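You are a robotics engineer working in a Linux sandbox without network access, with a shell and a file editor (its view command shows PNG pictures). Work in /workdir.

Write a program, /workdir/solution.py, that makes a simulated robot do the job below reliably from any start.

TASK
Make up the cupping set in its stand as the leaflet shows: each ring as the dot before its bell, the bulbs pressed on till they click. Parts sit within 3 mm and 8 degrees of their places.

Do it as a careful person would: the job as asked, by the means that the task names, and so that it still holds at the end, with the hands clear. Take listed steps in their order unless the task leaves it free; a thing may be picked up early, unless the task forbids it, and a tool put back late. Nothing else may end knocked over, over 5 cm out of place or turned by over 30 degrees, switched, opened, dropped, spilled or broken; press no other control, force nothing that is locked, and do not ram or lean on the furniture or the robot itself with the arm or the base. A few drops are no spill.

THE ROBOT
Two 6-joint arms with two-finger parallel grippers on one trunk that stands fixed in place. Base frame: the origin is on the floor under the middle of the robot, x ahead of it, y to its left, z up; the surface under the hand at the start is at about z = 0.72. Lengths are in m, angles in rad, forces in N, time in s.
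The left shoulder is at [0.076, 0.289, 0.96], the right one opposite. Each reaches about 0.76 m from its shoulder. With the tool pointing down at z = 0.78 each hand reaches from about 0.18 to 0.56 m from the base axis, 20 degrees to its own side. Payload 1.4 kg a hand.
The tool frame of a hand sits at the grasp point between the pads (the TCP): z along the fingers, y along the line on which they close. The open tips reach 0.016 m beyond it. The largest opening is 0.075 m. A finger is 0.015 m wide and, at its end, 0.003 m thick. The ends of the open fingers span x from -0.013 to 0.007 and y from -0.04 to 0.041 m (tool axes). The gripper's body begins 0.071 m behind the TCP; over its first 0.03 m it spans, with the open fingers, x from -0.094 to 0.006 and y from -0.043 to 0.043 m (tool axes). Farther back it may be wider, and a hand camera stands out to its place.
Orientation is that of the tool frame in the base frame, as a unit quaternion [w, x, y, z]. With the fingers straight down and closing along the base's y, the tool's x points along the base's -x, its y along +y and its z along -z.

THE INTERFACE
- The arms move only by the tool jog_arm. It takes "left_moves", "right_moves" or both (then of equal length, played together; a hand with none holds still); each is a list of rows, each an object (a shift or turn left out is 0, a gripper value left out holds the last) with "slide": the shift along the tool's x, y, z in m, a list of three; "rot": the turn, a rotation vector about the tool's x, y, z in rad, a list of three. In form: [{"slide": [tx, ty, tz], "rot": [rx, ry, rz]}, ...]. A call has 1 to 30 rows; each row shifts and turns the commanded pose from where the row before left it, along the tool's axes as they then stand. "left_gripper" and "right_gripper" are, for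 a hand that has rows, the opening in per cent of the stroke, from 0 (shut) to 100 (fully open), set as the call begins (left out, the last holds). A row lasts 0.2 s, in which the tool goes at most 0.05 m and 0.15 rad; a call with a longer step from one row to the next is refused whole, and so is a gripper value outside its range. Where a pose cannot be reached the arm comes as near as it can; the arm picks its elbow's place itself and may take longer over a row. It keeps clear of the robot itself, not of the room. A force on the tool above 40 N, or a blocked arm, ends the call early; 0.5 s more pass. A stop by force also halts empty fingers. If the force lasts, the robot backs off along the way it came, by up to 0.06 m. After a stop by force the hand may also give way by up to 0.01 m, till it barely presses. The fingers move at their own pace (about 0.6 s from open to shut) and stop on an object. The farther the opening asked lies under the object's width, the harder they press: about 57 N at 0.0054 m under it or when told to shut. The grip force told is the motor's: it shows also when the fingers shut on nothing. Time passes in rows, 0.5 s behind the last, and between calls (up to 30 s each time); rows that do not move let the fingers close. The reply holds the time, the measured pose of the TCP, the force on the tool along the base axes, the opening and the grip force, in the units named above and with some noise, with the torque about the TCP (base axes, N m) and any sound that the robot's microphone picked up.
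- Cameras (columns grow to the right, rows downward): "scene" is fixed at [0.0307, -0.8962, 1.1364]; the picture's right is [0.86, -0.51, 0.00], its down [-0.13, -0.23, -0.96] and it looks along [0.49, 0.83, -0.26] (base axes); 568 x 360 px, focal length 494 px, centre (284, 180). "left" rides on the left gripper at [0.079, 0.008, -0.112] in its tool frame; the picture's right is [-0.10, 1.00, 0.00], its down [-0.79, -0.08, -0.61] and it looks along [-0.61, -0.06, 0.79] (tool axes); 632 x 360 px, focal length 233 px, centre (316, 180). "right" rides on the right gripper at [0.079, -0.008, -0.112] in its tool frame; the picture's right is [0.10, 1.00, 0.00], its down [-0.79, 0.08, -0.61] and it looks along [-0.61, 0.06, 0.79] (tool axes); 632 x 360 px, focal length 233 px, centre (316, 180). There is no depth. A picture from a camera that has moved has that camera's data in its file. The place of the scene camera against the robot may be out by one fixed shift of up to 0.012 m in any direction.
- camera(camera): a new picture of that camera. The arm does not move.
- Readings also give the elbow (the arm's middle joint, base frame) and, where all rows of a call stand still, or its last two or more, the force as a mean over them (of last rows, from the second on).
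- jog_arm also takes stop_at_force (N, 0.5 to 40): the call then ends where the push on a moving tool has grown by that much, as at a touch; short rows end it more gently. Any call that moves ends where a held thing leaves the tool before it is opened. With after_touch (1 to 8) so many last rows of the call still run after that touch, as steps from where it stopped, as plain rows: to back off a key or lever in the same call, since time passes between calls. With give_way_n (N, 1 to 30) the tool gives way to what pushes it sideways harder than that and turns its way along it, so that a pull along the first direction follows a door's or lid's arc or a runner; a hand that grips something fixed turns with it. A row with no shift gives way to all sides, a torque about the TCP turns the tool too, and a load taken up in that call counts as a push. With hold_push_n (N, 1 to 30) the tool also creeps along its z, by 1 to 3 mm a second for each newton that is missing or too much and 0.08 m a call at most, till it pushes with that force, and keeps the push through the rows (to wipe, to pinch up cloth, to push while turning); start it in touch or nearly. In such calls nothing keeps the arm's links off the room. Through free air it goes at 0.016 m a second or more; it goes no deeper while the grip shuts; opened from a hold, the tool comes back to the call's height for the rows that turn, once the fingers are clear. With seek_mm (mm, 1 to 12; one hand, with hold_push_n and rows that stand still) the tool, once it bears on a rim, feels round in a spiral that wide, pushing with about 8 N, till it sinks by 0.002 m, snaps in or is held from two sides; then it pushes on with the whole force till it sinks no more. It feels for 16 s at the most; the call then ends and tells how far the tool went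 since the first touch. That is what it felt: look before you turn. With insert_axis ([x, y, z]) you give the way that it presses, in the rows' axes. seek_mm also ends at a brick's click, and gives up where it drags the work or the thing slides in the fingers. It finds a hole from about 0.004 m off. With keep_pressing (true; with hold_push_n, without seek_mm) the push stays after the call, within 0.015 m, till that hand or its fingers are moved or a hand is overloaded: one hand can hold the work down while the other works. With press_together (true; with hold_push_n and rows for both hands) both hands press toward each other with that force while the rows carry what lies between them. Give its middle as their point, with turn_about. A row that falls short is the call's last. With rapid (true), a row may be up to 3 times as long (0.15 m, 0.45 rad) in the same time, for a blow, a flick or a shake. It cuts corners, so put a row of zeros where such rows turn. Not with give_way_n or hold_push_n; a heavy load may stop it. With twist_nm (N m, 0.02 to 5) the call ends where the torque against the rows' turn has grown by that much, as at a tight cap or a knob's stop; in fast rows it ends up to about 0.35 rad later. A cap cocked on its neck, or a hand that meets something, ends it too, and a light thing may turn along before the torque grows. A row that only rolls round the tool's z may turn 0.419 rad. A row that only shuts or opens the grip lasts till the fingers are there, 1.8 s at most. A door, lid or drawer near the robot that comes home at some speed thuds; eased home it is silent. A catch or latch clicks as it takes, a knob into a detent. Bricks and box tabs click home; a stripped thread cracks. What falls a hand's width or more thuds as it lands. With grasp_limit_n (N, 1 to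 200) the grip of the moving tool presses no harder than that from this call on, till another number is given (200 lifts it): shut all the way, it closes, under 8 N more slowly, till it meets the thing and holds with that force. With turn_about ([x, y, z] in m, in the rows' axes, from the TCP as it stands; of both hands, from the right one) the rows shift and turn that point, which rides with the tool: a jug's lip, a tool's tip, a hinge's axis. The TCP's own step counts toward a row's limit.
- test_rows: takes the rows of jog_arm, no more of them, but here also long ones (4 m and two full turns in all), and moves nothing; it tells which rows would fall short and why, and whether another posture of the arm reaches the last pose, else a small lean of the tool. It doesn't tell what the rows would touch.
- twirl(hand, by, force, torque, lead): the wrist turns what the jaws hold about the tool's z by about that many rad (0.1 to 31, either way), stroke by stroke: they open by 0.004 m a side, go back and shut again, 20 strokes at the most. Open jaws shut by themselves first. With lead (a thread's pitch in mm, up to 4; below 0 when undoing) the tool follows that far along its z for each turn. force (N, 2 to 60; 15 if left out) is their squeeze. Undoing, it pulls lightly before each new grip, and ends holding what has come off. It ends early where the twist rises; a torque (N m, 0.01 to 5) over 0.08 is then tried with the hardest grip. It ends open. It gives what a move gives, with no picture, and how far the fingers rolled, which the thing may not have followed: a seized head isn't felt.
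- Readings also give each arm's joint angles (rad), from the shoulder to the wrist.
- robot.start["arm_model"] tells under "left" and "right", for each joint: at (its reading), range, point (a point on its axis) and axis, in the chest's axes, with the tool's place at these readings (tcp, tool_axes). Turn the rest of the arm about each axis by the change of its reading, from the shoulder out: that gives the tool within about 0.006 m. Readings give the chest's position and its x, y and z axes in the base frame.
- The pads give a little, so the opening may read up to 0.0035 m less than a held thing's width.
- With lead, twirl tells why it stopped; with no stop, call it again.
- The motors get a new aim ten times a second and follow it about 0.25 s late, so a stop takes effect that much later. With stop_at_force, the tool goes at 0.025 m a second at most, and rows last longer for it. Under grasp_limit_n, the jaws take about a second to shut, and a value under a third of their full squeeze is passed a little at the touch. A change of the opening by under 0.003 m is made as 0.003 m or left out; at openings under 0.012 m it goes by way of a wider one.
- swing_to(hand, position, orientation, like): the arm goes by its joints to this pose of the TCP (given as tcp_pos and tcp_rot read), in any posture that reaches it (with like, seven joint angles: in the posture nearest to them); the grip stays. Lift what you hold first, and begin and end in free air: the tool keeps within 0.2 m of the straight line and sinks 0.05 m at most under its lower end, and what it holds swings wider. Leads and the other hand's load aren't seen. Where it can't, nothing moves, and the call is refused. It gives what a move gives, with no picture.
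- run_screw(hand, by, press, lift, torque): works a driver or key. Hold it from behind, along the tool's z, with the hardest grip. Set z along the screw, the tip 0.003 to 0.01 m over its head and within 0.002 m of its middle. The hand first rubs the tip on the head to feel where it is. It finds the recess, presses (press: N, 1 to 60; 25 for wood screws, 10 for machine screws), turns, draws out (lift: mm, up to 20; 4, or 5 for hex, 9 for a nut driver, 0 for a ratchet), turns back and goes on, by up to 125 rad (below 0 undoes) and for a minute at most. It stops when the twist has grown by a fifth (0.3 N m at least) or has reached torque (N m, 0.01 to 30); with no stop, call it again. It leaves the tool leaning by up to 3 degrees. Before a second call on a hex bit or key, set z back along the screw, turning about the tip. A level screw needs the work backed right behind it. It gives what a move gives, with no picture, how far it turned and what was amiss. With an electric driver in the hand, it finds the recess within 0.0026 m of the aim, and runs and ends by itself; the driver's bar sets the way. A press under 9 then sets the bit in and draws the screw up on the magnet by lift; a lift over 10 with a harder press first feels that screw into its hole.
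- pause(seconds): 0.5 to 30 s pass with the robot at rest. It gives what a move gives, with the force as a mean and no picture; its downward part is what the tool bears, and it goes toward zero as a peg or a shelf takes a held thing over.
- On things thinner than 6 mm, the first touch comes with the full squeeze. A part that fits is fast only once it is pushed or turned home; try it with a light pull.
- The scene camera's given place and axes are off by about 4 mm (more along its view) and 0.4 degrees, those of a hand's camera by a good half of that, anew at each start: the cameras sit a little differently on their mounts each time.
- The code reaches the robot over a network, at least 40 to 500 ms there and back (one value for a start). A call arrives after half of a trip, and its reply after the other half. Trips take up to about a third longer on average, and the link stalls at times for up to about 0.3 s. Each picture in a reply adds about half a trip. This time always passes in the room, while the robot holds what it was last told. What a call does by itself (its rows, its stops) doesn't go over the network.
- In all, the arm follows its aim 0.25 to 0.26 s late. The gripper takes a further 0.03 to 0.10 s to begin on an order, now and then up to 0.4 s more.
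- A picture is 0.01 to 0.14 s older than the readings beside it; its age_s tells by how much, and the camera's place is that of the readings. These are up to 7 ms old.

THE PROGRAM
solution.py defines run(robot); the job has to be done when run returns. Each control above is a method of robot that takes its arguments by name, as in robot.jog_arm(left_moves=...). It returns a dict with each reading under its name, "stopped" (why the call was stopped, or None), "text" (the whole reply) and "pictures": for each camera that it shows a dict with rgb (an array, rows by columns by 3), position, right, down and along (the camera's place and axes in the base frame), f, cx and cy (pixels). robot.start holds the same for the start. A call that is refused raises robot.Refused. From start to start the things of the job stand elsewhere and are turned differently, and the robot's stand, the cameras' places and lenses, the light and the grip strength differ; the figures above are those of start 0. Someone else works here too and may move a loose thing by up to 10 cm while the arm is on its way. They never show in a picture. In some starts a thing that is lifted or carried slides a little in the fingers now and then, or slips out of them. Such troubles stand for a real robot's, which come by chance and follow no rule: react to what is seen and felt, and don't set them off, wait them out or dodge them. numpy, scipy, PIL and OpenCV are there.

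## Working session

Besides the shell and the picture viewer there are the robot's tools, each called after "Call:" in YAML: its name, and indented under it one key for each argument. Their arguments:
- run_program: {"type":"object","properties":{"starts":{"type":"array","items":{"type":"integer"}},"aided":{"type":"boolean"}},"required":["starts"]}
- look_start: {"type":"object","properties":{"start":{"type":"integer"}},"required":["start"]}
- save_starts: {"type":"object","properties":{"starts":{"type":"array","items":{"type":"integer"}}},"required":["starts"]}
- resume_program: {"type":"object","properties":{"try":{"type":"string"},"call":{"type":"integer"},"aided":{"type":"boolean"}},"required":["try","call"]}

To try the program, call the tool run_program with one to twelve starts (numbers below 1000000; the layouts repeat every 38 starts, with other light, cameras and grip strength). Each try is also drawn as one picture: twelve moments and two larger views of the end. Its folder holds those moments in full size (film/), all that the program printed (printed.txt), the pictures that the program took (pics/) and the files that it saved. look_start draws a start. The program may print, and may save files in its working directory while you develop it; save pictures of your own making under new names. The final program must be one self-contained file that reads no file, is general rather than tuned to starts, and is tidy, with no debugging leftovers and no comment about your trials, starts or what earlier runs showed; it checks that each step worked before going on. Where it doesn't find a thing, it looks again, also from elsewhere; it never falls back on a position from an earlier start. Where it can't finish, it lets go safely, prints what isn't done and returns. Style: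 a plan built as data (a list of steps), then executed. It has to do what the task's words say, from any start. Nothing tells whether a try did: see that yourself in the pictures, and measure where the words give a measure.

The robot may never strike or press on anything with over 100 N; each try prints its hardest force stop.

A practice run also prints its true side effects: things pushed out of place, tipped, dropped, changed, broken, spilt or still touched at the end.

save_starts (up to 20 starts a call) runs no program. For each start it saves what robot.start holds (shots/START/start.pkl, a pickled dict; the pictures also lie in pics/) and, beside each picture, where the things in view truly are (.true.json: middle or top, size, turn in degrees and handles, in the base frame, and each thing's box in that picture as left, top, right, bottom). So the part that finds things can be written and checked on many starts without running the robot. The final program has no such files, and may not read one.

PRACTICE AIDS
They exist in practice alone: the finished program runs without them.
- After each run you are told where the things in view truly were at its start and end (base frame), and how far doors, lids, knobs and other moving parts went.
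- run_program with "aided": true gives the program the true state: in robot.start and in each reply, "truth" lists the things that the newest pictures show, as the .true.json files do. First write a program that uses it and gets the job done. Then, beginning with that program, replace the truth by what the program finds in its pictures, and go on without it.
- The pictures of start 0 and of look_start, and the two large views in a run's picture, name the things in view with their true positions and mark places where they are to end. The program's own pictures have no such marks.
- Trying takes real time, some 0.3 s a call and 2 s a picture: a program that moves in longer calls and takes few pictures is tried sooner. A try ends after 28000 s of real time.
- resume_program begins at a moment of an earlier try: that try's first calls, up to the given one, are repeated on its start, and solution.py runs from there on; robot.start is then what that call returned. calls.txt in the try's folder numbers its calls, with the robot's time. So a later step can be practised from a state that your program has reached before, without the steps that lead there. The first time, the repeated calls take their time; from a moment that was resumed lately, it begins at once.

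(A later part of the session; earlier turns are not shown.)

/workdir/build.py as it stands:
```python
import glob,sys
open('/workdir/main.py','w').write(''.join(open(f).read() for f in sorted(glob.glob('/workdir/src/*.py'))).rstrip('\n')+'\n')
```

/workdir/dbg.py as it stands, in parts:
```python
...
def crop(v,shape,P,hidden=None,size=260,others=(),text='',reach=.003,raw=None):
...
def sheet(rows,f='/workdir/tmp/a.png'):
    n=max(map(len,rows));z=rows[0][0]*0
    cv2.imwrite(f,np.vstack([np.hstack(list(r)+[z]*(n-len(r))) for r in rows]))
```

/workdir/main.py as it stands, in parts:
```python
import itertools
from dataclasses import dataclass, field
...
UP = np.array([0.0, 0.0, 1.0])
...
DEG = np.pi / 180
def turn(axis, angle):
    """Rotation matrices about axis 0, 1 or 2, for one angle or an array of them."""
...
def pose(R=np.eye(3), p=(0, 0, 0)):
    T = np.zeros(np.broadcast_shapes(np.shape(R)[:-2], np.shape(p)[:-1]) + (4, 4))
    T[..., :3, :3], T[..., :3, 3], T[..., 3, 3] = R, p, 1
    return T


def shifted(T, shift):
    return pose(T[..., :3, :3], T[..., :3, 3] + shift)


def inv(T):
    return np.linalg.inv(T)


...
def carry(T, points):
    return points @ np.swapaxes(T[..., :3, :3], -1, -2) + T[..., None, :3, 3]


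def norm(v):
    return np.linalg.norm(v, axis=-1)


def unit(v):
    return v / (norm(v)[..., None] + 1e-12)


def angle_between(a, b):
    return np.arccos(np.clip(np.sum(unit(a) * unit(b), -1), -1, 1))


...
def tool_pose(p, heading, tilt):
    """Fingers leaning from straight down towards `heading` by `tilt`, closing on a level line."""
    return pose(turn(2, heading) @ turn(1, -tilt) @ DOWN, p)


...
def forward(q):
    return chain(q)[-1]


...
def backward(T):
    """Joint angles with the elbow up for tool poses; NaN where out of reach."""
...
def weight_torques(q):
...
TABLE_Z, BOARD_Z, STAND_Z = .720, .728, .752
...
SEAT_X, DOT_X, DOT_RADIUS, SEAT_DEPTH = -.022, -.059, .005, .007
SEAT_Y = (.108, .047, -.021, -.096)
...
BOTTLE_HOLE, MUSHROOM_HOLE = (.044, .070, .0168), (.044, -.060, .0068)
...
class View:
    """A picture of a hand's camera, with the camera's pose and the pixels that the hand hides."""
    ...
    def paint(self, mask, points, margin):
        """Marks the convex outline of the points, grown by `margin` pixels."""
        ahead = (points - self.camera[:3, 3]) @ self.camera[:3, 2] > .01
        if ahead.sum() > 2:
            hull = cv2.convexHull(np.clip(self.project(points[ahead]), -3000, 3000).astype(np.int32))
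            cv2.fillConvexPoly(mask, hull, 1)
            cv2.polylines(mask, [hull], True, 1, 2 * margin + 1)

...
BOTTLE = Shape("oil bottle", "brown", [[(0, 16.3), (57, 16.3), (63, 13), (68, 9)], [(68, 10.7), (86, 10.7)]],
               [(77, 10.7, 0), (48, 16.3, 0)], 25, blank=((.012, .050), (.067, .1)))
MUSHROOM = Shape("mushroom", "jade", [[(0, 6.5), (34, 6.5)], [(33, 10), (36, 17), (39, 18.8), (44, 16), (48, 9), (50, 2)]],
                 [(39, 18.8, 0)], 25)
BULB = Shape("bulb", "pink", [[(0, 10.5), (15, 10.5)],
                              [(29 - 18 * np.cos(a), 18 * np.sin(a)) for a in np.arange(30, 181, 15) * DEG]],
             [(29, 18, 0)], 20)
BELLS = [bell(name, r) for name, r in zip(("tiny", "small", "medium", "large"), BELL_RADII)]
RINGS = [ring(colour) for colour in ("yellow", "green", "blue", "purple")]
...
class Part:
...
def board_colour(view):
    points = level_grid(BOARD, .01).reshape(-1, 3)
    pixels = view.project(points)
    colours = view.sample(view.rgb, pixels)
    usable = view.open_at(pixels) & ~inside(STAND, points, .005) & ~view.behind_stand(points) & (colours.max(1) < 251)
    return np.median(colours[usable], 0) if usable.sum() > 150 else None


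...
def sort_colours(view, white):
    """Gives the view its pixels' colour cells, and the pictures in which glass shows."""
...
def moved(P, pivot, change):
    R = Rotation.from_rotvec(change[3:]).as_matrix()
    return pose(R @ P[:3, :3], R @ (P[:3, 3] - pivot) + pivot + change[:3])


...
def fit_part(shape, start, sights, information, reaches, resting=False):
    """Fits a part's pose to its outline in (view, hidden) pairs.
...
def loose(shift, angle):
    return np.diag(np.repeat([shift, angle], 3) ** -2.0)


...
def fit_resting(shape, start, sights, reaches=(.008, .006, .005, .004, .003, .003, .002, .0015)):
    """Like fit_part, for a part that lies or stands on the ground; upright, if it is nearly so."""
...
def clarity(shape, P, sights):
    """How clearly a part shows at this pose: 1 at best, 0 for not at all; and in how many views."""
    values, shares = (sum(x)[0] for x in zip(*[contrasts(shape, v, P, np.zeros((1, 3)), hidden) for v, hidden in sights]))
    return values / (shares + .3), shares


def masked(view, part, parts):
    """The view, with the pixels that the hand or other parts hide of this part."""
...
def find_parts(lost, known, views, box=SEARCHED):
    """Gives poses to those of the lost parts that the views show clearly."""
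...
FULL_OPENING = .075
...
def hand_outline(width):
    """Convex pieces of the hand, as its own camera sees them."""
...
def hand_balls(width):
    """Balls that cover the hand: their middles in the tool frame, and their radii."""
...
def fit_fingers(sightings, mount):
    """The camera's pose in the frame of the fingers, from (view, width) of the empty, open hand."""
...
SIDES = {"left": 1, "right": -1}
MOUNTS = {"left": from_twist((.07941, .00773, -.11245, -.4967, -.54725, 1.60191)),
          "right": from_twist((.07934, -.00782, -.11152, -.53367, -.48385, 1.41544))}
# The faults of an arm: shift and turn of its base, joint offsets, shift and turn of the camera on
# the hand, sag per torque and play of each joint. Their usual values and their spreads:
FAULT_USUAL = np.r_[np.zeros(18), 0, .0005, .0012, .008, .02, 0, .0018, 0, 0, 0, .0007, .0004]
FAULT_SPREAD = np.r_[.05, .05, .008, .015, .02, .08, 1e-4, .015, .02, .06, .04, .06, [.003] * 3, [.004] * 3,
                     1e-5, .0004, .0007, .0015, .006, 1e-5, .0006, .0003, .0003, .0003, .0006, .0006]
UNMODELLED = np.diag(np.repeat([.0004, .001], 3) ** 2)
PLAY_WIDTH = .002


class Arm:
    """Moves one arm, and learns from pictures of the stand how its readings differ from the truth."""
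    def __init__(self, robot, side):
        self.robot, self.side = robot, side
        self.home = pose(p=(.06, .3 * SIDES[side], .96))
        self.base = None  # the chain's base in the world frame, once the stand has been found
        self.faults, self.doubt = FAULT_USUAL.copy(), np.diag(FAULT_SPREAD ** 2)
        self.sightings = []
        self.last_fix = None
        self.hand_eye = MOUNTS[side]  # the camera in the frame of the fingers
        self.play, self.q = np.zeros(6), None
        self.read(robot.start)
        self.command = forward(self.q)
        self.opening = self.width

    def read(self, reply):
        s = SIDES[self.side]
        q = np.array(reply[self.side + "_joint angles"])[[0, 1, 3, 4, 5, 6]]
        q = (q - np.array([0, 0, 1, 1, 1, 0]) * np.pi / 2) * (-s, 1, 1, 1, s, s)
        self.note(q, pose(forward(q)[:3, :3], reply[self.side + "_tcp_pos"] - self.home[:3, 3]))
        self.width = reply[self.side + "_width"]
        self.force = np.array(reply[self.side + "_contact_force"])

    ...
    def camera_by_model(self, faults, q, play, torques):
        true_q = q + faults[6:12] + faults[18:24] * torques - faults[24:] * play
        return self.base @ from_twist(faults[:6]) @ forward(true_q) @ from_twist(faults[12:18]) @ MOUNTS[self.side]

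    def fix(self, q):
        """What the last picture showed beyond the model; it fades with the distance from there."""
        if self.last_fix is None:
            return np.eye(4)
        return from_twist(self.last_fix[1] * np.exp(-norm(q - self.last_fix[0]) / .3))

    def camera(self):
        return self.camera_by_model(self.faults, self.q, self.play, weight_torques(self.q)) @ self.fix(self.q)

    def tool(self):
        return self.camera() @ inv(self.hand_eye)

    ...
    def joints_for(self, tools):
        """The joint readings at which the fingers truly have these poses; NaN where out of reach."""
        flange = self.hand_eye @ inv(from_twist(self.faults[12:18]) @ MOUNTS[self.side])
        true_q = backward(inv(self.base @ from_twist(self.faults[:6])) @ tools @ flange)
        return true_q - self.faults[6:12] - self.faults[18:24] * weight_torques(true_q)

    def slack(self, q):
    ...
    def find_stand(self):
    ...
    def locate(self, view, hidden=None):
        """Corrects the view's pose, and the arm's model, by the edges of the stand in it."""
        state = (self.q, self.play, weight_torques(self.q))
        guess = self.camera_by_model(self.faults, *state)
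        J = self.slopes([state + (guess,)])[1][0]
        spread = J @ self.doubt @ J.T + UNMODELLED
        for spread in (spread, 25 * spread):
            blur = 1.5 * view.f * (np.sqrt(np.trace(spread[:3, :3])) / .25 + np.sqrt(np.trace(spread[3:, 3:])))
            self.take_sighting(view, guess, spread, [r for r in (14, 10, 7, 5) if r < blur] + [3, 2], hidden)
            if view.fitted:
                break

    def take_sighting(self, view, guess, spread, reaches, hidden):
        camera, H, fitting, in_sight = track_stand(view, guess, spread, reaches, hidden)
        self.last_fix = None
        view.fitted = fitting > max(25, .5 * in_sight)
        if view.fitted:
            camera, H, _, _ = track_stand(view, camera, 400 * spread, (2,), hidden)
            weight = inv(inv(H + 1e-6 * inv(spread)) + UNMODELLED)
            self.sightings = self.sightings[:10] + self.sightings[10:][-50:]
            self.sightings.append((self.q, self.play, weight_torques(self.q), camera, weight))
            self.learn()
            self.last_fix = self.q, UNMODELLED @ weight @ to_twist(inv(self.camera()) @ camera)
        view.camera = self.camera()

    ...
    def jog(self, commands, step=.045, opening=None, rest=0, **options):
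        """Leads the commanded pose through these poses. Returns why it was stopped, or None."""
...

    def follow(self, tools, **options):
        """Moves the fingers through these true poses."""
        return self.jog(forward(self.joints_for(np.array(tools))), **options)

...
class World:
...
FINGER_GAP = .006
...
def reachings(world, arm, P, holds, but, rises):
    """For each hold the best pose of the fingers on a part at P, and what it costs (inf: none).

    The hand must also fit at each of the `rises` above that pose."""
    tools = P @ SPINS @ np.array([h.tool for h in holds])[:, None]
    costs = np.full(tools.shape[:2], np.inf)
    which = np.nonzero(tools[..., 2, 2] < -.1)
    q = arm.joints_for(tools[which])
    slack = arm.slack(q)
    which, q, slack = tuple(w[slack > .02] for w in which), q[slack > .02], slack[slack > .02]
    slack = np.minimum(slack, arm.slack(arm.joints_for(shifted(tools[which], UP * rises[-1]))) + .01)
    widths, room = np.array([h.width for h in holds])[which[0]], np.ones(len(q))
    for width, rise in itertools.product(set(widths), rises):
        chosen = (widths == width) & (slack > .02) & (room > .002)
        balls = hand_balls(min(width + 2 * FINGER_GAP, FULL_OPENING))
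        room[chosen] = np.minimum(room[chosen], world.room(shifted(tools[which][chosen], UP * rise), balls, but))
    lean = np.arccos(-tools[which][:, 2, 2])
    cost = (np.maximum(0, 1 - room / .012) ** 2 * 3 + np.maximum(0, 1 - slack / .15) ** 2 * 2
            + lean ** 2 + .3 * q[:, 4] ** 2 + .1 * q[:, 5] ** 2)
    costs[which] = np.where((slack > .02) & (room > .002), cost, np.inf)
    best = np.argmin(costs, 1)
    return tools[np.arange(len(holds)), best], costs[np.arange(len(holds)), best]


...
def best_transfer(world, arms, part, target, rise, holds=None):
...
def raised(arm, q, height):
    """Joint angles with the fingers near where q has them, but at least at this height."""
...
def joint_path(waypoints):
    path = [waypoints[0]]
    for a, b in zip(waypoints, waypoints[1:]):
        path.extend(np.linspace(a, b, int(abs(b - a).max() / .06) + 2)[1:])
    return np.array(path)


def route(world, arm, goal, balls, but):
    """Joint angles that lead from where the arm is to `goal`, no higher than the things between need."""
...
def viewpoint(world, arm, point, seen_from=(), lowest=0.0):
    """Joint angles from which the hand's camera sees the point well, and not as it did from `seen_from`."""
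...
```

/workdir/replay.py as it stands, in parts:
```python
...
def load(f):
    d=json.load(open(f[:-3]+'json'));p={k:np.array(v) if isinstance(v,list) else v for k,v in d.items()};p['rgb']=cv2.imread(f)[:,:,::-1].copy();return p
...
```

```bash
cd /workdir
python3 - <<'E'
p='/workdir/src/e_arm.py';s=open(p).read()
s=s.replace('''# the hand, sag per torque and play of each joint. Their usual values and their spreads:
FAULT_USUAL = np.r_[np.zeros(18), 0, .0005, .0012, .008, .02, 0, .0018, 0, 0, 0, .0007, .0004]
FAULT_SPREAD = np.r_[.05, .05, .008, .015, .02, .08, 1e-4, .015, .02, .06, .04, .06, [.003] * 3, [.004] * 3,
                     1e-5, .0004, .0007, .0015, .006, 1e-5, .0006, .0003, .0003, .0003, .0006, .0006]
UNMODELLED = np.diag(np.repeat([.0004, .001], 3) ** 2)
PLAY_WIDTH = .002
''','''# the hand, sag per torque and play of each joint, and how far it falls short when stretched.
# Their usual values and their spreads:
FAULT_USUAL = np.r_[np.zeros(18), 0, .0005, .0005, .008, .024, 0, .0019, .0002, .0002, .0002, .0005, .0004, 0]
FAULT_SPREAD = np.r_[.05, .05, .008, .015, .02, .08, 1e-4, .015, .015, .045, .03, .05, [.0025] * 3, [.003] * 3,
                     1e-5, .0004, .0007, .001, .004, 1e-5, .0004, .0003, .0003, .0003, .0005, .0005, .1]
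SHORTFALL = np.array([0, -.55, 1, -.5, 0, 0])
PLAY_WIDTH = .002


def stretch(q):
    return np.maximum(0, -.72 - q[..., 2:3])


def unmodelled(q):
    """The covariance of what the faults leave unexplained of the camera's pose."""
    return np.diag(np.repeat([.00045 + .005 * stretch(q)[0], .0008 + .008 * stretch(q)[0]], 3) ** 2)
''')
s=s.replace("true_q = q + faults[6:12] + faults[18:24] * torques - faults[24:] * play","true_q = q + faults[6:12] + faults[18:24] * torques - faults[24:30] * play + faults[30] * stretch(q) * SHORTFALL")
s=s.replace("np.exp(-norm(q - self.last_fix[0]) / .3)","np.exp(-(norm(q - self.last_fix[0]) / .4) ** 2)")
s=s.replace('''        return true_q - self.faults[6:12] - self.faults[18:24] * weight_torques(true_q)
''','''        q = true_q - self.faults[6:12] - self.faults[18:24] * weight_torques(true_q)
        return q - self.faults[30] / (1 - self.faults[30]) * stretch(q) * SHORTFALL
''')
s=s.replace("J @ self.doubt @ J.T + UNMODELLED","J @ self.doubt @ J.T + unmodelled(self.q)").replace("inv(spread)) + UNMODELLED)","inv(spread)) + unmodelled(self.q))").replace("self.q, UNMODELLED @ weight","self.q, unmodelled(self.q) @ weight")
a=s.index('    def follow(')
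s=s[:a]+'''    def travel(self, path, **options):
        """Moves through these joint angles."""
        self.lead = np.zeros(6)
        return self.jog(forward(path[1:]), **options)

    def aim_for(self, goal):
        return self.q + self.joints_for(goal) - self.joints_for(self.tool())

    def edge_to(self, goal, gain=.6, **options):
        """A short straight move of the fingers to a true pose; it learns by how much the joints must be led."""
        q = self.aim_for(goal)
        if np.isnan(q).any():
            return "out of reach"
        stop = self.jog([forward(q + self.lead)], **options)
        self.lead = np.clip(self.lead + gain * (q - self.q), -.03, .03)
        return stop

    def miss(self, goal, point=np.zeros(3)):
        """How far a point that rides with the fingers is from where this pose has it."""
        return carry(goal, point[None])[0] - carry(self.tool(), point[None])[0]

    def settle(self, goal, sideways, upright, point=np.zeros(3), tries=6):
        for _ in range(tries):
            miss = self.miss(goal, point)
            if norm(miss[:2]) < sideways and abs(miss[2]) < upright:
                return True
            if self.edge_to(goal, .8):
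                break
        return False

'''
s=s.replace("self.play, self.q = np.zeros(6), None","self.play, self.lead, self.q = np.zeros(6), np.zeros(6), None\n        self.white = None")
open(p,'w').write(s)
p='/workdir/src/f_plan.py';s=open(p).read()
s=s.replace("+ lean ** 2 + .3 * q[:, 4] ** 2 + .1 * q[:, 5] ** 2)","+ lean ** 2 + .3 * q[:, 4] ** 2 + .1 * q[:, 5] ** 2 + 2 * stretch(q)[:, 0])")
open(p,'w').write(s)
E
cat > src/g_job.py <<'E'
# ---------------------------------------------------------------- the job

SURVEY = ((-.04, .03), (-.21, .09), (-.16, .27), (.02, .24), (.11, .17), (.11, .04))  # for the left hand
ABOVE_ALL = .85


def note(*words):
    pass


def nearest_spin(P, hold, tool):
    """The pose of the fingers on a part at P, in this hold, that is turned least from `tool`."""
    tools = P @ pose(turn(2, np.arange(0, 360, .25) * DEG)) @ hold
    return tools[np.argmax(np.einsum("nij,ij->n", tools[:, :3, :3], tool[:3, :3]))]


class Job:
    def __init__(self, robot):
        self.robot, self.world = robot, World()
        self.arms = [Arm(robot, side) for side in SIDES]
        self.views = []
        self.held = self.in_hand = None

    def park(self, arm):
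        rest = backward(tool_pose((.22, .11 * SIDES[arm.side], .01), 0, .15))
        arm.travel(joint_path([arm.q, rest]) if arm.base is None else route(self.world, arm, rest, hand_balls(arm.width), []))

    def look(self, arm, view=None):
        if view is None:
            view = arm.picture()
            if self.held:
                self.held.pose = arm.tool() @ self.in_hand
            hidden = view.hidden.copy()
            for part in self.world.parts:
                for skin in part.shape.skins if part.pose is not None else ():
                    view.paint(hidden, carry(part.pose, skin), 4)
            arm.locate(view, hidden)
        white = board_colour(view)
        if white is not None:
            arm.white = white if arm.white is None else .8 * arm.white + .2 * white
        sort_colours(view, arm.white if arm.white is not None else (240, 222, 190))
        self.views.append(view)
        return view

    def survey(self, arm):
        s = SIDES[arm.side]
        arm.travel(joint_path([arm.q, backward(tool_pose((.32, -.2 * s, .01), -.2 * s, .4))]), opening=0, rest=1)
        self.look(arm, arm.find_stand())
        fingers = []
        for k, (x, y) in enumerate(SURVEY):
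            q = viewpoint(self.world, arm, np.array([x, y * s, BOARD_Z]), [self.views[-1].camera[:3, 3]], ABOVE_ALL + .02)
            if q is None:
                continue
            arm.travel(joint_path([arm.q, q]), opening=FULL_OPENING if k < 3 else 0, rest=2)
            view = self.look(arm)
            if arm.width > .07:
                fingers.append((view, arm.width))
        arm.hand_eye = fit_fingers(fingers, MOUNTS[arm.side])
        self.park(arm)

    def refit(self, part, views):
        sights = [masked(v, part, self.world.parts) for v in views]
        P, _, fitting, in_sight = fit_resting(part.shape, part.pose, sights, (.005, .004, .003, .002, .0015))
        clear = clarity(part.shape, P, sights[-1:])
        note("refit", part, P, fitting, in_sight, clear)
        part.pose = P

    def fit_held(self, arm, view, information):
        near = copy.copy(view)
        near.camera, near.in_hand = arm.hand_eye, True
        P, _, fitting, in_sight = fit_part(self.held.shape, self.in_hand, [(near, view.hidden)], information, (.004, .003, .002, .0015))
        self.in_hand = P
        self.held.pose = arm.tool() @ P
        note("held", self.held, self.held.pose, fitting, in_sight, P)

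    def pick(self, part, transfer):
        arm, hold = transfer.arm, transfer.hold
        opening = min(hold.width + 2 * FINGER_GAP, FULL_OPENING)
        pick = transfer.pick
        above = raised(arm, arm.joints_for(pick), pick[2, 3] + .08)
        arm.travel(route(self.world, arm, above, hand_balls(FULL_OPENING), []), opening=FULL_OPENING, rest=1)
        views = []
        for rise in (.035, 0, None):
            views.append(self.look(arm))
            self.refit(part, views)
            pick = nearest_spin(part.pose, hold.tool, pick)
            if rise:
                arm.edge_to(shifted(pick, UP * rise), opening=opening, rest=1)
            elif rise == 0:
                arm.settle(shifted(pick, UP * .025), .002, .005)
                arm.edge_to(shifted(pick, UP * .003), step=.008)
            else:
                arm.settle(pick, .0008, .0012)
        before = inv(arm.tool()) @ part.pose
        arm.jog([], opening=0, rest=5, grasp_limit_n=part.shape.squeeze)
        note("shut", arm.width, hold.width, arm.reply[arm.side + "_grip_force"], before)
        grip = np.r_[0, 0, hold.tool[2, 3] + hold.tool[2, 2] * .008]
        axis = before[:3, 2]
        if part.shape is not BULB:
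            before = moved(before, carry(before, grip[None])[0], np.r_[0, 0, 0, np.cross(axis, unit(axis * (1, 0, 1)))])
        self.held, self.in_hand = part, shifted(before, carry(before, grip[None])[0] * (0, -1, 0))
        tight = np.diag(np.array([.0007, .0003, .0007, .02, .03, .02]) ** -2)
        self.fit_held(arm, self.look(arm), tight)
        arm.edge_to(shifted(arm.tool(), UP * .035), 0, step=.015, rest=1)
        self.fit_held(arm, self.look(arm), tight)

    def place(self, transfer, target, rise):
        arm, part = transfer.arm, self.held
        tight = np.diag(np.array([.0007, .0003, .0007, .02, .03, .02]) ** -2)
        goal = lambda z: shifted(nearest_spin(target, inv(self.in_hand), transfer.place), UP * z)
        points, radii = hand_balls(arm.width)
        own, own_radii = part.shape.balls()
        balls = np.vstack([points, carry(self.in_hand, own)]), np.r_[radii, own_radii]
        above = raised(arm, arm.joints_for(goal(0)), goal(rise + .03)[2, 3])
        arm.travel(route(self.world, arm, above, balls, [part]), step=.035, rest=1)
        for z in (rise + .012, rise + .003):
            self.fit_held(arm, self.look(arm), tight)
            arm.edge_to(goal(z), step=.008)
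        arm.settle(goal(rise + .003), .001, .002, self.in_hand[:3, 3])
        self.fit_held(arm, self.look(arm), tight)
        arm.settle(goal(rise + .002), .0006, .002, self.in_hand[:3, 3])
        self.insert(arm, goal, rise)
        self.fit_held(arm, self.look(arm), tight)
        arm.jog([], opening=min(arm.width + .01, FULL_OPENING), rest=3)
        self.held, part.placed = None, True
        part.pose = target
        self.look(arm)
        arm.lead[:] = 0
        arm.edge_to(shifted(arm.tool(), UP * .04), 0, step=.012, rest=1)
        view = self.look(arm)
        P, _, fitting, in_sight = fit_part(part.shape, target, [masked(view, part, self.world.parts)], loose(.003, .1), (.004, .003, .002, .0015))
        note("placed", part, P, fitting, in_sight, None)


E
sed -i 's/^import itertools/import copy\nimport itertools/' src/a_geom.py
cat > dev.py <<'E'
import pickle,time,numpy as np,cv2
np.set_printoptions(precision=1,suppress=True,linewidth=170)
class Logged:
    """records every call"""
    def __init__(s,r): s._r=r;s.start=r.start;s.Refused=r.Refused;s.n=0;s.t=0;s.truth=[];s.calls=[];s.views=[];s.f=open('out.txt','w');s.S=None;s.notes=[]
    def __getattr__(s,n):
        f=getattr(s._r,n)
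        def g(**k):
            r=f(**k);s.n+=1;s.t=r.get('time',s.t)
            if n=='camera': s.truth=r.get('truth') or []
            else:
                extra=[l for l in r['text'].split('\n') if not l.startswith(('time','left_','right_','chest','left joints','right joints','truth')) and l.strip()]
                if extra or r['stopped']: s.say('  call',n,r['stopped'],' | '.join(extra)[:300])
            s.calls.append((n,{a:b for a,b in k.items()},{a:b for a,b in r.items() if a not in('pictures','text')}));return r
        return g
    def say(s,*a): print('%d %.0fs'%(s.n,s.t),*a,file=s.f,flush=True)
    def save(s): pickle.dump((s.calls,s.views,s.notes),open('log.pkl','wb'))
def hook(M,R):
    pic=M.Arm.picture
    def picture(a):
        v=pic(a);v.n=R.n;R.last=(v,a);return v
    M.Arm.picture=picture
    look=M.Job.look
    def look2(J,a,*x,**k):
        v=look(J,a,*x,**k)
        R.views.append(dict(n=v.n,h=a.side,w=a.width,q=a.q.copy(),hand_eye=a.hand_eye,C=v.camera,fitted=v.fitted,white=a.white,truth=R.truth,f=v.f,in_hand=J.in_hand if J.held else None,held=J.held.shape.name if J.held else None,parts=[(p.shape.name,p.pose) for p in J.world.parts]))
        if not v.fitted: R.say('  stand not fitted')
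        for t in R.truth:
            if t['name']=='cupping stand' and R.S is None: R.S=np.array(t['centre'])*[1,1,0]
        return v
    M.Job.look=look2
    def against(part,P):
        mid=P[:3,3]+P[:3,2]*part.shape.height/2;key={'oil':'oil','mus':'jade','bul':'bulb'}.get(part.shape.name[:3]) or ('ring' if part.shape.bore else part.shape.name.split()[0]+' cupping')
        T=[t for t in R.truth if key in t['name'] and 'centre' in t]
        s='at %s t%.0f'%((mid-(0,0,.72))*1000,M.angle_between(P[:3,2],M.UP)/M.DEG)
        if T and R.S is not None:
            t=min(T,key=lambda t:M.norm(t['centre']-R.S-mid));s+=' err %s true t%d'%((mid+R.S-t['centre'])*1000,t['tilt'])
        return s
    def note(kind,*a):
        if a and isinstance(a[0],M.Part):
            R.notes.append((R.n,kind,a[0].shape.name,a[1],a[4] if len(a)>4 else None))
            x=a[4] if len(a)>4 else None
            if isinstance(x,np.ndarray) and x.shape==(4,4): x='hand %s %s'%((x[:3,3]+x[:3,2]*a[0].shape.height/2)*1000,x[:3,2]*57.3)
            elif isinstance(x,tuple): x=' '.join('%.2f'%y for y in x)
            R.say(kind,a[0].shape.name,against(a[0],a[1]),'%d/%d'%a[2:4],x)
        else: R.say(kind,*[('%s %s'%(x[:3,3]*1000,x[:3,2]*57.3) if isinstance(x,np.ndarray) and x.shape==(4,4) else round(x,4) if isinstance(x,float) else x) for x in a])
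    M.note=note
E
cat > solution.py <<'E'
import sys; sys.path.insert(0,'/workdir')
import main
from main import *
from dev import *
def run(robot):
    R=Logged(robot);hook(main,R)
    try: go(R)
    finally: R.save()
def insert(J,arm,goal,rise):
    foot=J.in_hand[:3,3];N=main.note
    for z in (rise-.002,rise-.006)+tuple(np.arange(rise-.012,-.0081,-.006)):
        arm.edge_to(goal(z),0,step=.002,rest=2);N('  down',z,arm.miss(goal(0),foot)*1000,np.array(arm.reply[arm.side+'_mean force']))
    axis=arm.tool()[:3,:3].T@-UP
    arm.jog([],rest=3,hold_push_n=20 if J.held.shape is BULB else 6,seek_mm=4,insert_axis=axis.tolist());N('  seek',arm.miss(goal(0),foot)*1000,arm.force)
    arm.command=forward(arm.q)
Job.insert=insert
def go(R):
    J=Job(R);w=J.world
    for b in J.arms: J.park(b)
    for b in J.arms: J.survey(b)
    P=[Part(x) for x in [BOTTLE,MUSHROOM]+BELLS+RINGS+[BULB]*4];find_parts(P,[],J.views);w.parts=P
    P[10:]=sorted(P[10:],key=lambda p:-p.pose[1,3])
    st=[(pose(p=(*BOTTLE_HOLE[:2],STAND_Z-.012)),.012),(pose(p=(*MUSHROOM_HOLE[:2],STAND_Z-.015)),.015)]
    st+=[(pose(p=(SEAT_X,y,STAND_Z-SEAT_DEPTH)),.007) for y in SEAT_Y]
    st+=[(pose(p=(SEAT_X,y,STAND_Z-SEAT_DEPTH+.041)),.021) for y in SEAT_Y]
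    st+=[(pose(p=(SEAT_X,y,STAND_Z-SEAT_DEPTH+.051)),.011) for y in SEAT_Y]
    last=None
    for part,(T,rise) in zip(P,st):
        t=best_transfer(w,J.arms,part,T,rise+.008)
        R.say('=====',part.shape.name,t and (t.arm.side,round(t.hold.tilt/DEG),t.hold.width,round(t.cost,1)))
        if t is None: continue
        if last and last is not t.arm: J.park(last)
        last=t.arm
        J.pick(part,t);J.place(t,T,rise)
    J.park(last)
E
python3 build.py && python3 -c "import main"
```

```text
(no output)
```

Call:
run_program:
  starts: [0,1]
  aided: true

```text
start 0: the program ran to its end; ended at 1032 s after 665 calls; force stops 1, the hardest at 49 N; side effects: none; picture: runs/013_start0/film.png
truly, at the start (base frame, m): tiny cupping bell middle [0.49, 0.116, 0.759], turned -70.0 degrees; size ring middle [0.355, 0.016, 0.731], turned 131.0 degrees; small cupping bell middle [0.547, 0.14, 0.759], turned -90.0 degrees; size ring middle [0.311, -0.097, 0.725], turned 90.0 degrees; medium cupping bell middle [0.555, -0.26, 0.759], turned -90.0 degrees; size ring middle [0.296, -0.037, 0.725], turned 108.0 degrees; large cupping bell middle [0.478, -0.26, 0.759], turned -90.0 degrees; size ring middle [0.295, -0.159, 0.725], turned 162.0 degrees; glide oil bottle middle [0.613, -0.173, 0.771], turned -79.0 degrees; jade mushroom middle [0.623, 0.072, 0.753], turned -147.0 degrees; suction bulb middle [0.406, 0.238, 0.736], turned -102.0 degrees; suction bulb middle [0.37, 0.091, 0.744], turned 2.0 degrees; suction bulb middle [0.417, -0.241, 0.744], turned 77.0 degrees; suction bulb middle [0.411, -0.343, 0.736], turned -145.0 degrees; cupping stand middle [0.51, -0.06, 0.74], turned -90.0 degrees; parts board middle [0.515, -0.06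, 0.73], turned -90.0 degrees
truly, at the end (base frame, m): tiny cupping bell middle [0.501, 0.133, 0.742], turned -152.0 degrees; size ring middle [0.473, 0.069, 0.749], turned 40.0 degrees; small cupping bell middle [0.533, -0.008, 0.783], turned -106.0 degrees; size ring middle [0.489, 0.007, 0.753], turned -35.0 degrees; medium cupping bell middle [0.525, -0.078, 0.783], turned -89.0 degrees; size ring middle [0.301, -0.029, 0.725], turned 105.0 degrees; large cupping bell middle [0.55, -0.152, 0.783], turned -33.0 degrees; size ring middle [0.497, -0.145, 0.749], turned -168.0 degrees; glide oil bottle middle [0.544, 0.041, 0.779], turned -58.0 degrees; jade mushroom middle [0.563, -0.088, 0.762], turned -150.0 degrees; suction bulb middle [0.294, 0.107, 0.736], turned 75.0 degrees; suction bulb middle [0.445, -0.005, 0.771], turned -133.0 degrees; suction bulb middle [0.424, -0.133, 0.744], turned 134.0 degrees; suction bulb middle [0.477, -0.162, 0.775], turned -161.0 degrees; yellow toner plug middle [0.392, -0.384, 0.726], turned 90.0 degrees; purple toner plug middle [0.392, -0.427, 0.726], turned 90.0 degrees

start 1: the program ran to its end; ended at 1134 s after 689 calls; force stops 0; side effects: none; picture: runs/013_start1/film.png
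truly, at the start (base frame, m): tiny cupping bell middle [0.479, 0.261, 0.759], turned 134.0 degrees; size ring middle [0.309, 0.346, 0.725], turned -172.0 degrees; small cupping bell middle [0.651, 0.233, 0.759], turned 157.0 degrees; size ring middle [0.312, 0.071, 0.725], turned 20.0 degrees; medium cupping bell middle [0.615, -0.094, 0.759], turned -85.0 degrees; size ring middle [0.316, -0.088, 0.725], turned -29.0 degrees; large cupping bell middle [0.478, -0.11, 0.759], turned -90.0 degrees; size ring middle [0.398, 0.015, 0.735], turned -162.0 degrees; glide oil bottle middle [0.632, -0.029, 0.771], turned 38.0 degrees; jade mushroom middle [0.622, 0.122, 0.753], turned 100.0 degrees; suction bulb middle [0.422, 0.333, 0.744], turned -172.0 degrees; suction bulb middle [0.301, 0.184, 0.736], turned -148.0 degrees; suction bulb middle [0.439, -0.2, 0.736], turned -172.0 degrees; suction bulb middle [0.402, -0.125, 0.751], turned -90.0 degrees; cupping stand middle [0.51, 0.09, 0.74], turned -90.0 degrees; yellow toner plug middle [0.392, -0.234, 0.726], turned 90.0 degrees
truly, at the end (base frame, m): size ring middle [0.297, 0.124, 0.725], turned 20.0 degrees; medium cupping bell middle [0.546, 0.146, 0.771], turned 17.0 degrees; size ring middle [0.316, -0.087, 0.725], turned -26.0 degrees; large cupping bell middle [0.458, -0.041, 0.759], turned -86.0 degrees; size ring middle [0.399, 0.015, 0.735], turned -162.0 degrees; glide oil bottle middle [0.566, 0.197, 0.779], turned 46.0 degrees; jade mushroom middle [0.619, 0.14, 0.753], turned 97.0 degrees; suction bulb middle [0.498, 0.113, 0.76], turned -127.0 degrees; suction bulb middle [0.553, -0.112, 0.744], turned -98.0 degrees; suction bulb middle [0.315, -0.118, 0.736], turned 112.0 degrees; blue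 toner plug middle [0.392, -0.404, 0.726], turned 90.0 degrees; orange toner plug middle [0.392, -0.362, 0.726], turned 90.0 degrees; green toner plug middle [0.392, -0.447, 0.726], turned 90.0 degrees; red toner plug middle [0.392, -0.319, 0.726], turned 90.0 degrees; purple face towel middle [0.45, 0.526, 0.743], its own corners [[0.378, 0.604, 0.728], [0.372, 0.447, 0.739], [0.514, 0.455, 0.753], [0.466, 0.582, 0.763]], 29% lying open; purple toner plug middle [0.392, -0.277, 0.726], turned 90.0 degrees
```

```bash
cd /workdir; head -90 runs/013_start0/out.txt | cut -c1-260
```

```text
33 93s ===== oil bottle ('right', 25, 0.032600000000000004, np.float64(0.7))
35 109s refit oil bottle at [ 104.1 -113.    51. ] t0 err [ 1.1  0.  -0. ] true t0 17/38 0.42 1.00
37 110s refit oil bottle at [ 104.2 -112.8   51. ] t0 err [ 1.2  0.2 -0. ] true t0 36/79 0.46 1.00
40 112s refit oil bottle at [ 104.1 -112.8   51. ] t0 err [ 1.1  0.2 -0. ] true t0 57/120 0.46 1.00
43 117s shut 0.031 0.0326 21.5 [19.2  0.2 47.2] [-24.   -0.  -52.1]
44 117s held oil bottle at [ 103.5 -112.6   48.8] t0 err [ 0.5  0.4 -2.2] true t0 1/26 hand [ 1.2 -0.   8.1] [-23.9   0.1 -52.1]
46 118s held oil bottle at [  99.7 -113.1   72.1] t1 err [ 0.7 -0.1 -1.9] true t1 1/26 hand [1.2 0.  8.1] [-23.8  -0.1 -52.1]
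48 121s held oil bottle at [34.1 75.3 99.8] t1 err [ 1.1  0.3 -2.2] true t1 5/26 hand [1.  0.  8.1] [-23.3  -0.2 -52.4]
50 122s held oil bottle at [42.1 69.2 85.8] t0 err [ 1.1  0.2 -2.2] true t1 8/26 hand [0.7 0.  8. ] [-22.4  -0.2 -52.7]
53 124s held oil bottle at [41.7 69.  76.6] t1 err [ 0.7  0.  -2.4] true t2 14/26 hand [0.8 0.  8.1] [-22.7  -0.2 -52.6]
60 131s   down 0.01 [  1.2  -1.3 -10.9] [-2.8 -1.3 -0.4]
61 132s   down 0.006 [ -3.1  -1.2 -10.7] [-6.8 -4.4 -0.5]
62 134s   down 0.0 [-4.  -1.1 -7.4] [-4.2 -2.7  0.3]
63 136s   down -0.006 [-3.7  0.6  4.1] [ 3.4  2.3 -0.8]
64 154s   call jog_arm None the right tool went since the first touch: [0.0006, -0.0005, -0.0002]
64 154s   seek [ 1.  -4.9  9. ] [-4.6 -4.2  8.9]
65 154s held oil bottle at [46.5 72.1 55.9] t1 err [ 1.5  1.1 -3.1] true t1 2/26 hand [0.8 0.  8.1] [-22.7  -0.4 -52.6]
69 157s placed oil bottle at [43.9 69.7 62.2] t0 err [-0.1 -1.3  3.2] true t0 3/8 None
69 157s ===== mushroom ('left', 45, 0.0376, np.float64(1.5))
72 168s refit mushroom at [114.  131.8  33. ] t0 err [ 1.  -0.2 -0. ] true t0 34/56 0.70 0.74
74 170s refit mushroom at [114.  131.2  33. ] t0 err [ 1.  -0.8 -0. ] true t0 73/135 0.67 1.00
77 172s refit mushroom at [114.  131.2  33. ] t0 err [ 1.  -0.8 -0. ] true t0 73/217 0.00 0.99
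83 178s shut 0.0363 0.0376 21.6 [28.4  0.2 32.1] [-40.5  -0.2 -40.6]
84 178s held mushroom at [114.5 129.9  32.4] t0 err [ 1.5 -2.1 -0.6] true t1 0/64 hand [10.8  0.  14.4] [-40.5  -0.  -40.6]
86 180s held mushroom at [110.7 130.6  57.5] t1 err [ 1.7 -1.4  0.5] true t2 29/64 hand [10.4 -0.  14.4] [-40.2  -0.  -40.8]
88 183s held mushroom at [ 42.3 -59.1  86.5] t1 err [ 2.3 -3.1 -0.5] true t2 36/64 hand [10.3  0.  14.5] [-40.1  -0.1 -40.9]
90 184s held mushroom at [ 43.3 -60.1  68.8] t0 err [ 2.3 -3.1 -0.2] true t2 36/64 hand [10.3  0.  14.5] [-40.1  -0.1 -41. ]
92 186s held mushroom at [ 43.1 -60.5  60.3] t0 err [ 2.1 -2.5 -0.7] true t1 28/64 hand [10.3  0.  14.5] [-40.2  -0.2 -40.9]
99 192s   down 0.013 [ -1.2   0.9 -18.8] [-3.2  2.1  0.5]
100 194s   down 0.009 [ -2.    1.3 -17. ] [-3.5  2.9  1.1]
101 196s   down 0.003 [ -2.7   2.5 -13. ] [ 2.  -1.7  1.2]
102 197s   down -0.003 [-2.2  2.  -4. ] [-6.1  5.2  0.4]
103 216s   call jog_arm None the left tool went since the first touch: [0.0019, -0.0015, -0.0003]
103 216s   seek [-9.5  8.7  3.8] [-2.   2.8  9.2]
104 216s held mushroom at [ 51.6 -65.2  40.1] t12 err [ 5.6 -4.2 -0.9] true t5 10/63 hand [10.2 -0.  14.4] [-40.2  -0.2 -40.9]
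108 219s placed mushroom at [ 44.3 -60.5  40.5] t2 err [ 0.3 -1.5 -0.5] true t0 21/47 None
108 219s ===== tiny bell ('left', 10, 0.03, np.float64(0.8))
110 226s   stand not fitted
110 226s refit tiny bell at [-21.2 177.   39. ] t0 err [-1.2  1.   0. ] true t0 22/48 0.24 1.00
112 227s   stand not fitted
112 227s refit tiny bell at [-21.2 177.3  39. ] t0 err [-1.2  1.3  0. ] true t0 37/105 0.12 0.90
120 233s   stand not fitted
120 233s refit tiny bell at [-21.3 177.   39. ] t0 err [-1.3  1.  -0. ] true t0 58/159 -0.07 0.71
127 241s shut 0.0236 0.03 16.1 [-32.1  -4.5  20.5] [ -2.4   1.6 -57.2]
128 241s   stand not fitted
128 241s held tiny bell at [-20.5 178.8  38.9] t1 err [-1.5  2.8 -0.1] true t0 1/10 hand [-33.4  -0.  -10.5] [ -2.4  -0.  -57.3]
130 242s   stand not fitted
130 242s held tiny bell at [-42.1 193.8  54. ] t8 err [-3.1  2.8  1. ] true t7 4/10 hand [-33.4  -0.  -10.5] [ -2.3  -0.1 -57.3]
131 246s   call jog_arm stopped in row 9 (left hand): the held thing left the tool; the commanded pose is now the measured one stopped in row 9 (left hand): the held thing left the tool; the commanded pose is now the measured one
132 246s   stand not fitted
132 246s held tiny bell at [-44.7 129.9  58.4] t10 err [-36.7 -58.1  27.4] true t74 0/0 hand [-33.4  -0.  -10.5] [ -2.3  -0.1 -57.3]
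134 248s   stand not fitted
134 248s held tiny bell at [-24.1 109.9  71.4] t0 err [-16.1 -78.1  40.4] true t74 0/0 hand [-33.4  -0.  -10.5] [ -2.3  -0.1 -57.3]
141 253s   stand not fitted
141 253s held tiny bell at [-21.6 107.9  67.8] t0 err [-11.6 -80.1  36.8] true t74 0/0 hand [-33.4  -0.  -10.5] [ -2.3  -0.1 -57.3]
148 259s   down 0.005 [ -1.6   0.8 -10.4] [ 1.  -0.8  7.3]
149 261s   down 0.001 [ -2.   1. -10.] [-1.8  0.8  7.4]
150 262s   down -0.005 [-2.6  1.3 -9.9] [-0.6  0.1  8.2]
151 266s   call jog_arm stopped in row 3 (left hand): it sank and bears again, or is held from two sides; the commanded pose is now the measured one the left tool went since the first touch: [0.0035, -0.0021, -0.0043] | stopped in row 3 (left hand): it sank an
151 266s   seek [ -8.9   3.6 -10.3] [ 1.2  0.3 -0.6]
152 266s   stand not fitted
152 266s held tiny bell at [-16.7 105.6  66.4] t7 err [ -6.7 -82.4  35.4] true t74 0/0 hand [-33.4  -0.  -10.5] [ -2.3  -0.1 -57.3]
154 268s   stand not fitted
156 269s   stand not fitted
156 269s placed tiny bell at [-22. 108.  56.] t0 err [-12. -80.  25.] true t74 0/0 None
156 269s ===== small bell ('left', 15, 0.0154, np.float64(1.1))
158 272s   stand not fitted
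158 272s refit small bell at [ 36.4 200.1  39. ] t0 err [-0.6  0.1  0. ] true t0 30/54 0.50 1.00
160 274s   stand not fitted
160 274s refit small bell at [ 36.3 200.   39. ] t0 err [-0.7  0.   0. ] true t0 63/118 0.49 1.00
163 276s   stand not fitted
163 276s refit small bell at [ 36.4 200.2  39. ] t0 err [-0.6  0.2  0. ] true t0 88/185 0.38 0.89
166 280s shut 0.0149 0.0154 16.8 [11.3  0.  57.1] [-14.8  -0.  -55.4]
167 280s   stand not fitted
167 280s held small bell at [ 36.5 200.2  39.8] t1 err [-0.5  1.2  0.8] true t0 26/56 hand [ 3.7  0.  27.3] [-15.6   0.  -55.1]
169 282s   stand not fitted
169 282s held small bell at [ 33.8 200.9  67. ] t2 err [-1.2  0.9  1. ] true t1 31/56 hand [ 3.9 -0.  27.4] [-15.9   0.1 -55.1]
171 286s   stand not fitted
171 286s held small bell at [-23.2  47.   94.6] t0 err [-0.2  1.   0.6] true t1 32/56 hand [ 4.1 -0.  27.5] [-15.7   0.1 -55.1]
173 287s   stand not fitted
173 287s held small bell at [-22.9  46.9  76.3] t0 err [0.1 0.9 0.3] true t1 20/56 hand [ 4.1 -0.  27.5] [-15.8   0.  -55.1]
175 288s   stand not fitted
175 288s held small bell at [-22.5  46.7  65. ] t0 err [-0.5  0.7  1. ] true t1 16/56 hand [ 4.2 -0.  27.5] [-15.8   0.  -55.1]
178 291s   down 0.005 [-0.1  0.9 -7.4] [ 1.1 -0.8  1.3]
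179 293s   down 0.001 [-0.6  0.2 -7.6] [ 4.2 -3.3  4.2]
180 294s   down -0.005 [-0.5  0.2 -7.3] [ 3.1 -2.3  4.9]
181 312s   call jog_arm None the left tool went since the first touch: [-0.0002, -0.0004, 0.0]
181 312s   seek [-3.1  2.9 -6.5] [-2.3  1.7  8.5]
182 312s   stand not fitted
182 312s held small bell at [-20.6  45.5  62.6] t5 err [-0.6  0.5 -0.4] true t2 11/56 hand [ 4.2 -0.1 27.6] [-15.9   0.1 -55.1]
```

View /workdir/runs/013_start0/film.png

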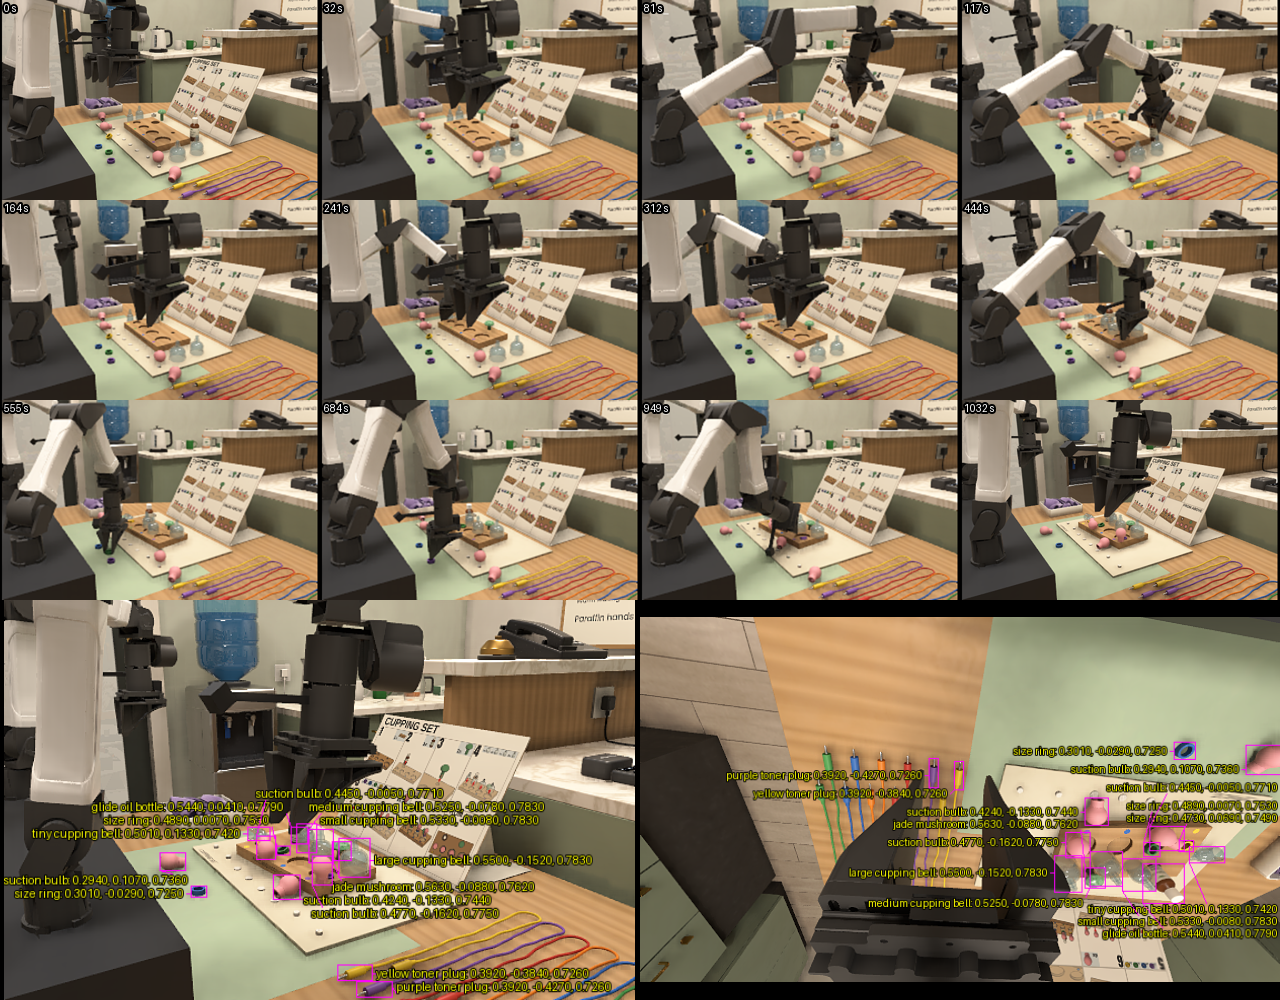

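```bash
cd /workdir
cat > v.py <<'E'
from dbg import *
import pickle,sys,glob,json
np.set_printoptions(precision=1,suppress=True,linewidth=170)
SH={s.name:s for s in [BOTTLE,MUSHROOM,BULB]+BELLS+RINGS}
class Run:
    def __init__(s,d):
        s.d=glob.glob(f'/workdir/runs/{d}')[0];s.calls,V,s.notes=pickle.load(open(s.d+'/log.pkl','rb'));s.V={v['n']:v for v in V}
    def view(s,n):
        d=s.V[n];f=f"{s.d}/pics/{n:03d}_{d['h']}.png";j=json.load(open(f[:-3]+'json'));raw=cv2.imread(f)[:,:,::-1].copy()
        v=View(dict(j,rgb=raw),d['hand_eye']);v.raw=raw
        for piece in hand_outline(d['w']): v.paint(v.hidden,piece,4)
        v.camera=d['C'];v.stand=d.get('stand',np.eye(4));sort_colours(v,d['white'] if d['white'] is not None else (240,222,190));v.d=d;return v
if __name__=='__main__':
    R=Run(sys.argv[1]);a,b=map(int,sys.argv[2:4]);ims=[];kinds=sys.argv[4].split(',') if len(sys.argv)>4 else None
    for n,kind,name,P,x in R.notes:
        if a<=n<=b and (not kinds or kind in kinds):
            m=max(k for k in R.V if k<=n);v=R.view(m);ims.append(crop(v,SH[name],P,size=300,text=f'{n} {kind} {name}',raw=v.raw))
    sheet([ims[i:i+6] for i in range(0,len(ims),6)])
E
ls runs/013_start0/pics | sed -n '30,50p' | tr '\n' ' '; rm -f tmp/a.png; python3 v.py 013_start0 30 182
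```

```text
037_right.png 040_right.json 040_right.png 043_right.json 043_right.png 048_right.json 048_right.png 050_right.json 050_right.png 053_right.json 053_right.png 058_right.json 058_right.png 060_right.json 060_right.png 062_right.json 062_right.png 064_right.json 064_right.png 068_right.json 068_right.png Traceback (most recent call last):
  File "/workdir/v.py", line 17, in <module>
    m=max(k for k in R.V if k<=n);v=R.view(m);ims.append(crop(v,SH[name],P,size=300,text=f'{n} {kind} {name}',raw=v.raw))
                                    ~~~~~~^^^
  File "/workdir/v.py", line 9, in view
    d=s.V[n];f=f"{s.d}/pics/{n:03d}_{d['h']}.png";j=json.load(open(f[:-3]+'json'));raw=cv2.imread(f)[:,:,::-1].copy()
                                                              ~~~~^^^^^^^^^^^^^^^
FileNotFoundError: [Errno 2] No such file or directory: '/workdir/runs/013_start0/pics/044_right.json'
```

View /workdir/tmp/a.png

```text
The path /workdir/tmp/a.png does not exist. Please provide a valid path.
```

```bash
cd /workdir && sed -n '38,56p' runs/013_start0/calls.txt | cut -c1-200; python3 - <<'E'
import pickle
c,V,N=pickle.load(open('/workdir/runs/013_start0/log.pkl','rb'))
print([v['n'] for v in V][12:24]);print([(i+1,x[0],len(list(x[1].values())[0]) if x[0]=='jog_arm' else '') for i,x in enumerate(c)][36:52])
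E
```

```text
38 111.2 s jog_arm
39 112.3 s jog_arm
40 112.4 s camera
41 113.3 s jog_arm
42 114.1 s jog_arm
43 116.6 s jog_arm
44 116.7 s camera
45 118.2 s jog_arm
46 118.2 s camera
47 121.1 s jog_arm
48 121.2 s camera
49 122.5 s jog_arm
50 122.6 s camera
51 123.7 s jog_arm
52 124.5 s jog_arm
53 124.6 s camera
54 125.4 s jog_arm
55 126.2 s jog_arm
56 127.0 s jog_arm
[30, 32, 35, 37, 40, 44, 46, 48, 50, 53, 65, 67]
[(37, 'camera', ''), (38, 'jog_arm', 1), (39, 'jog_arm', 3), (40, 'camera', ''), (41, 'jog_arm', 1), (42, 'jog_arm', 1), (43, 'jog_arm', 5), (44, 'camera', ''), (45, 'jog_arm', 4), (46, 'camera', ''), (47, 'jog_arm', 11), (48, 'camera', ''), (49, 'jog_arm', 3), (50, 'camera', ''), (51, 'jog_arm', 2), (52, 'jog_arm', 1)]
```

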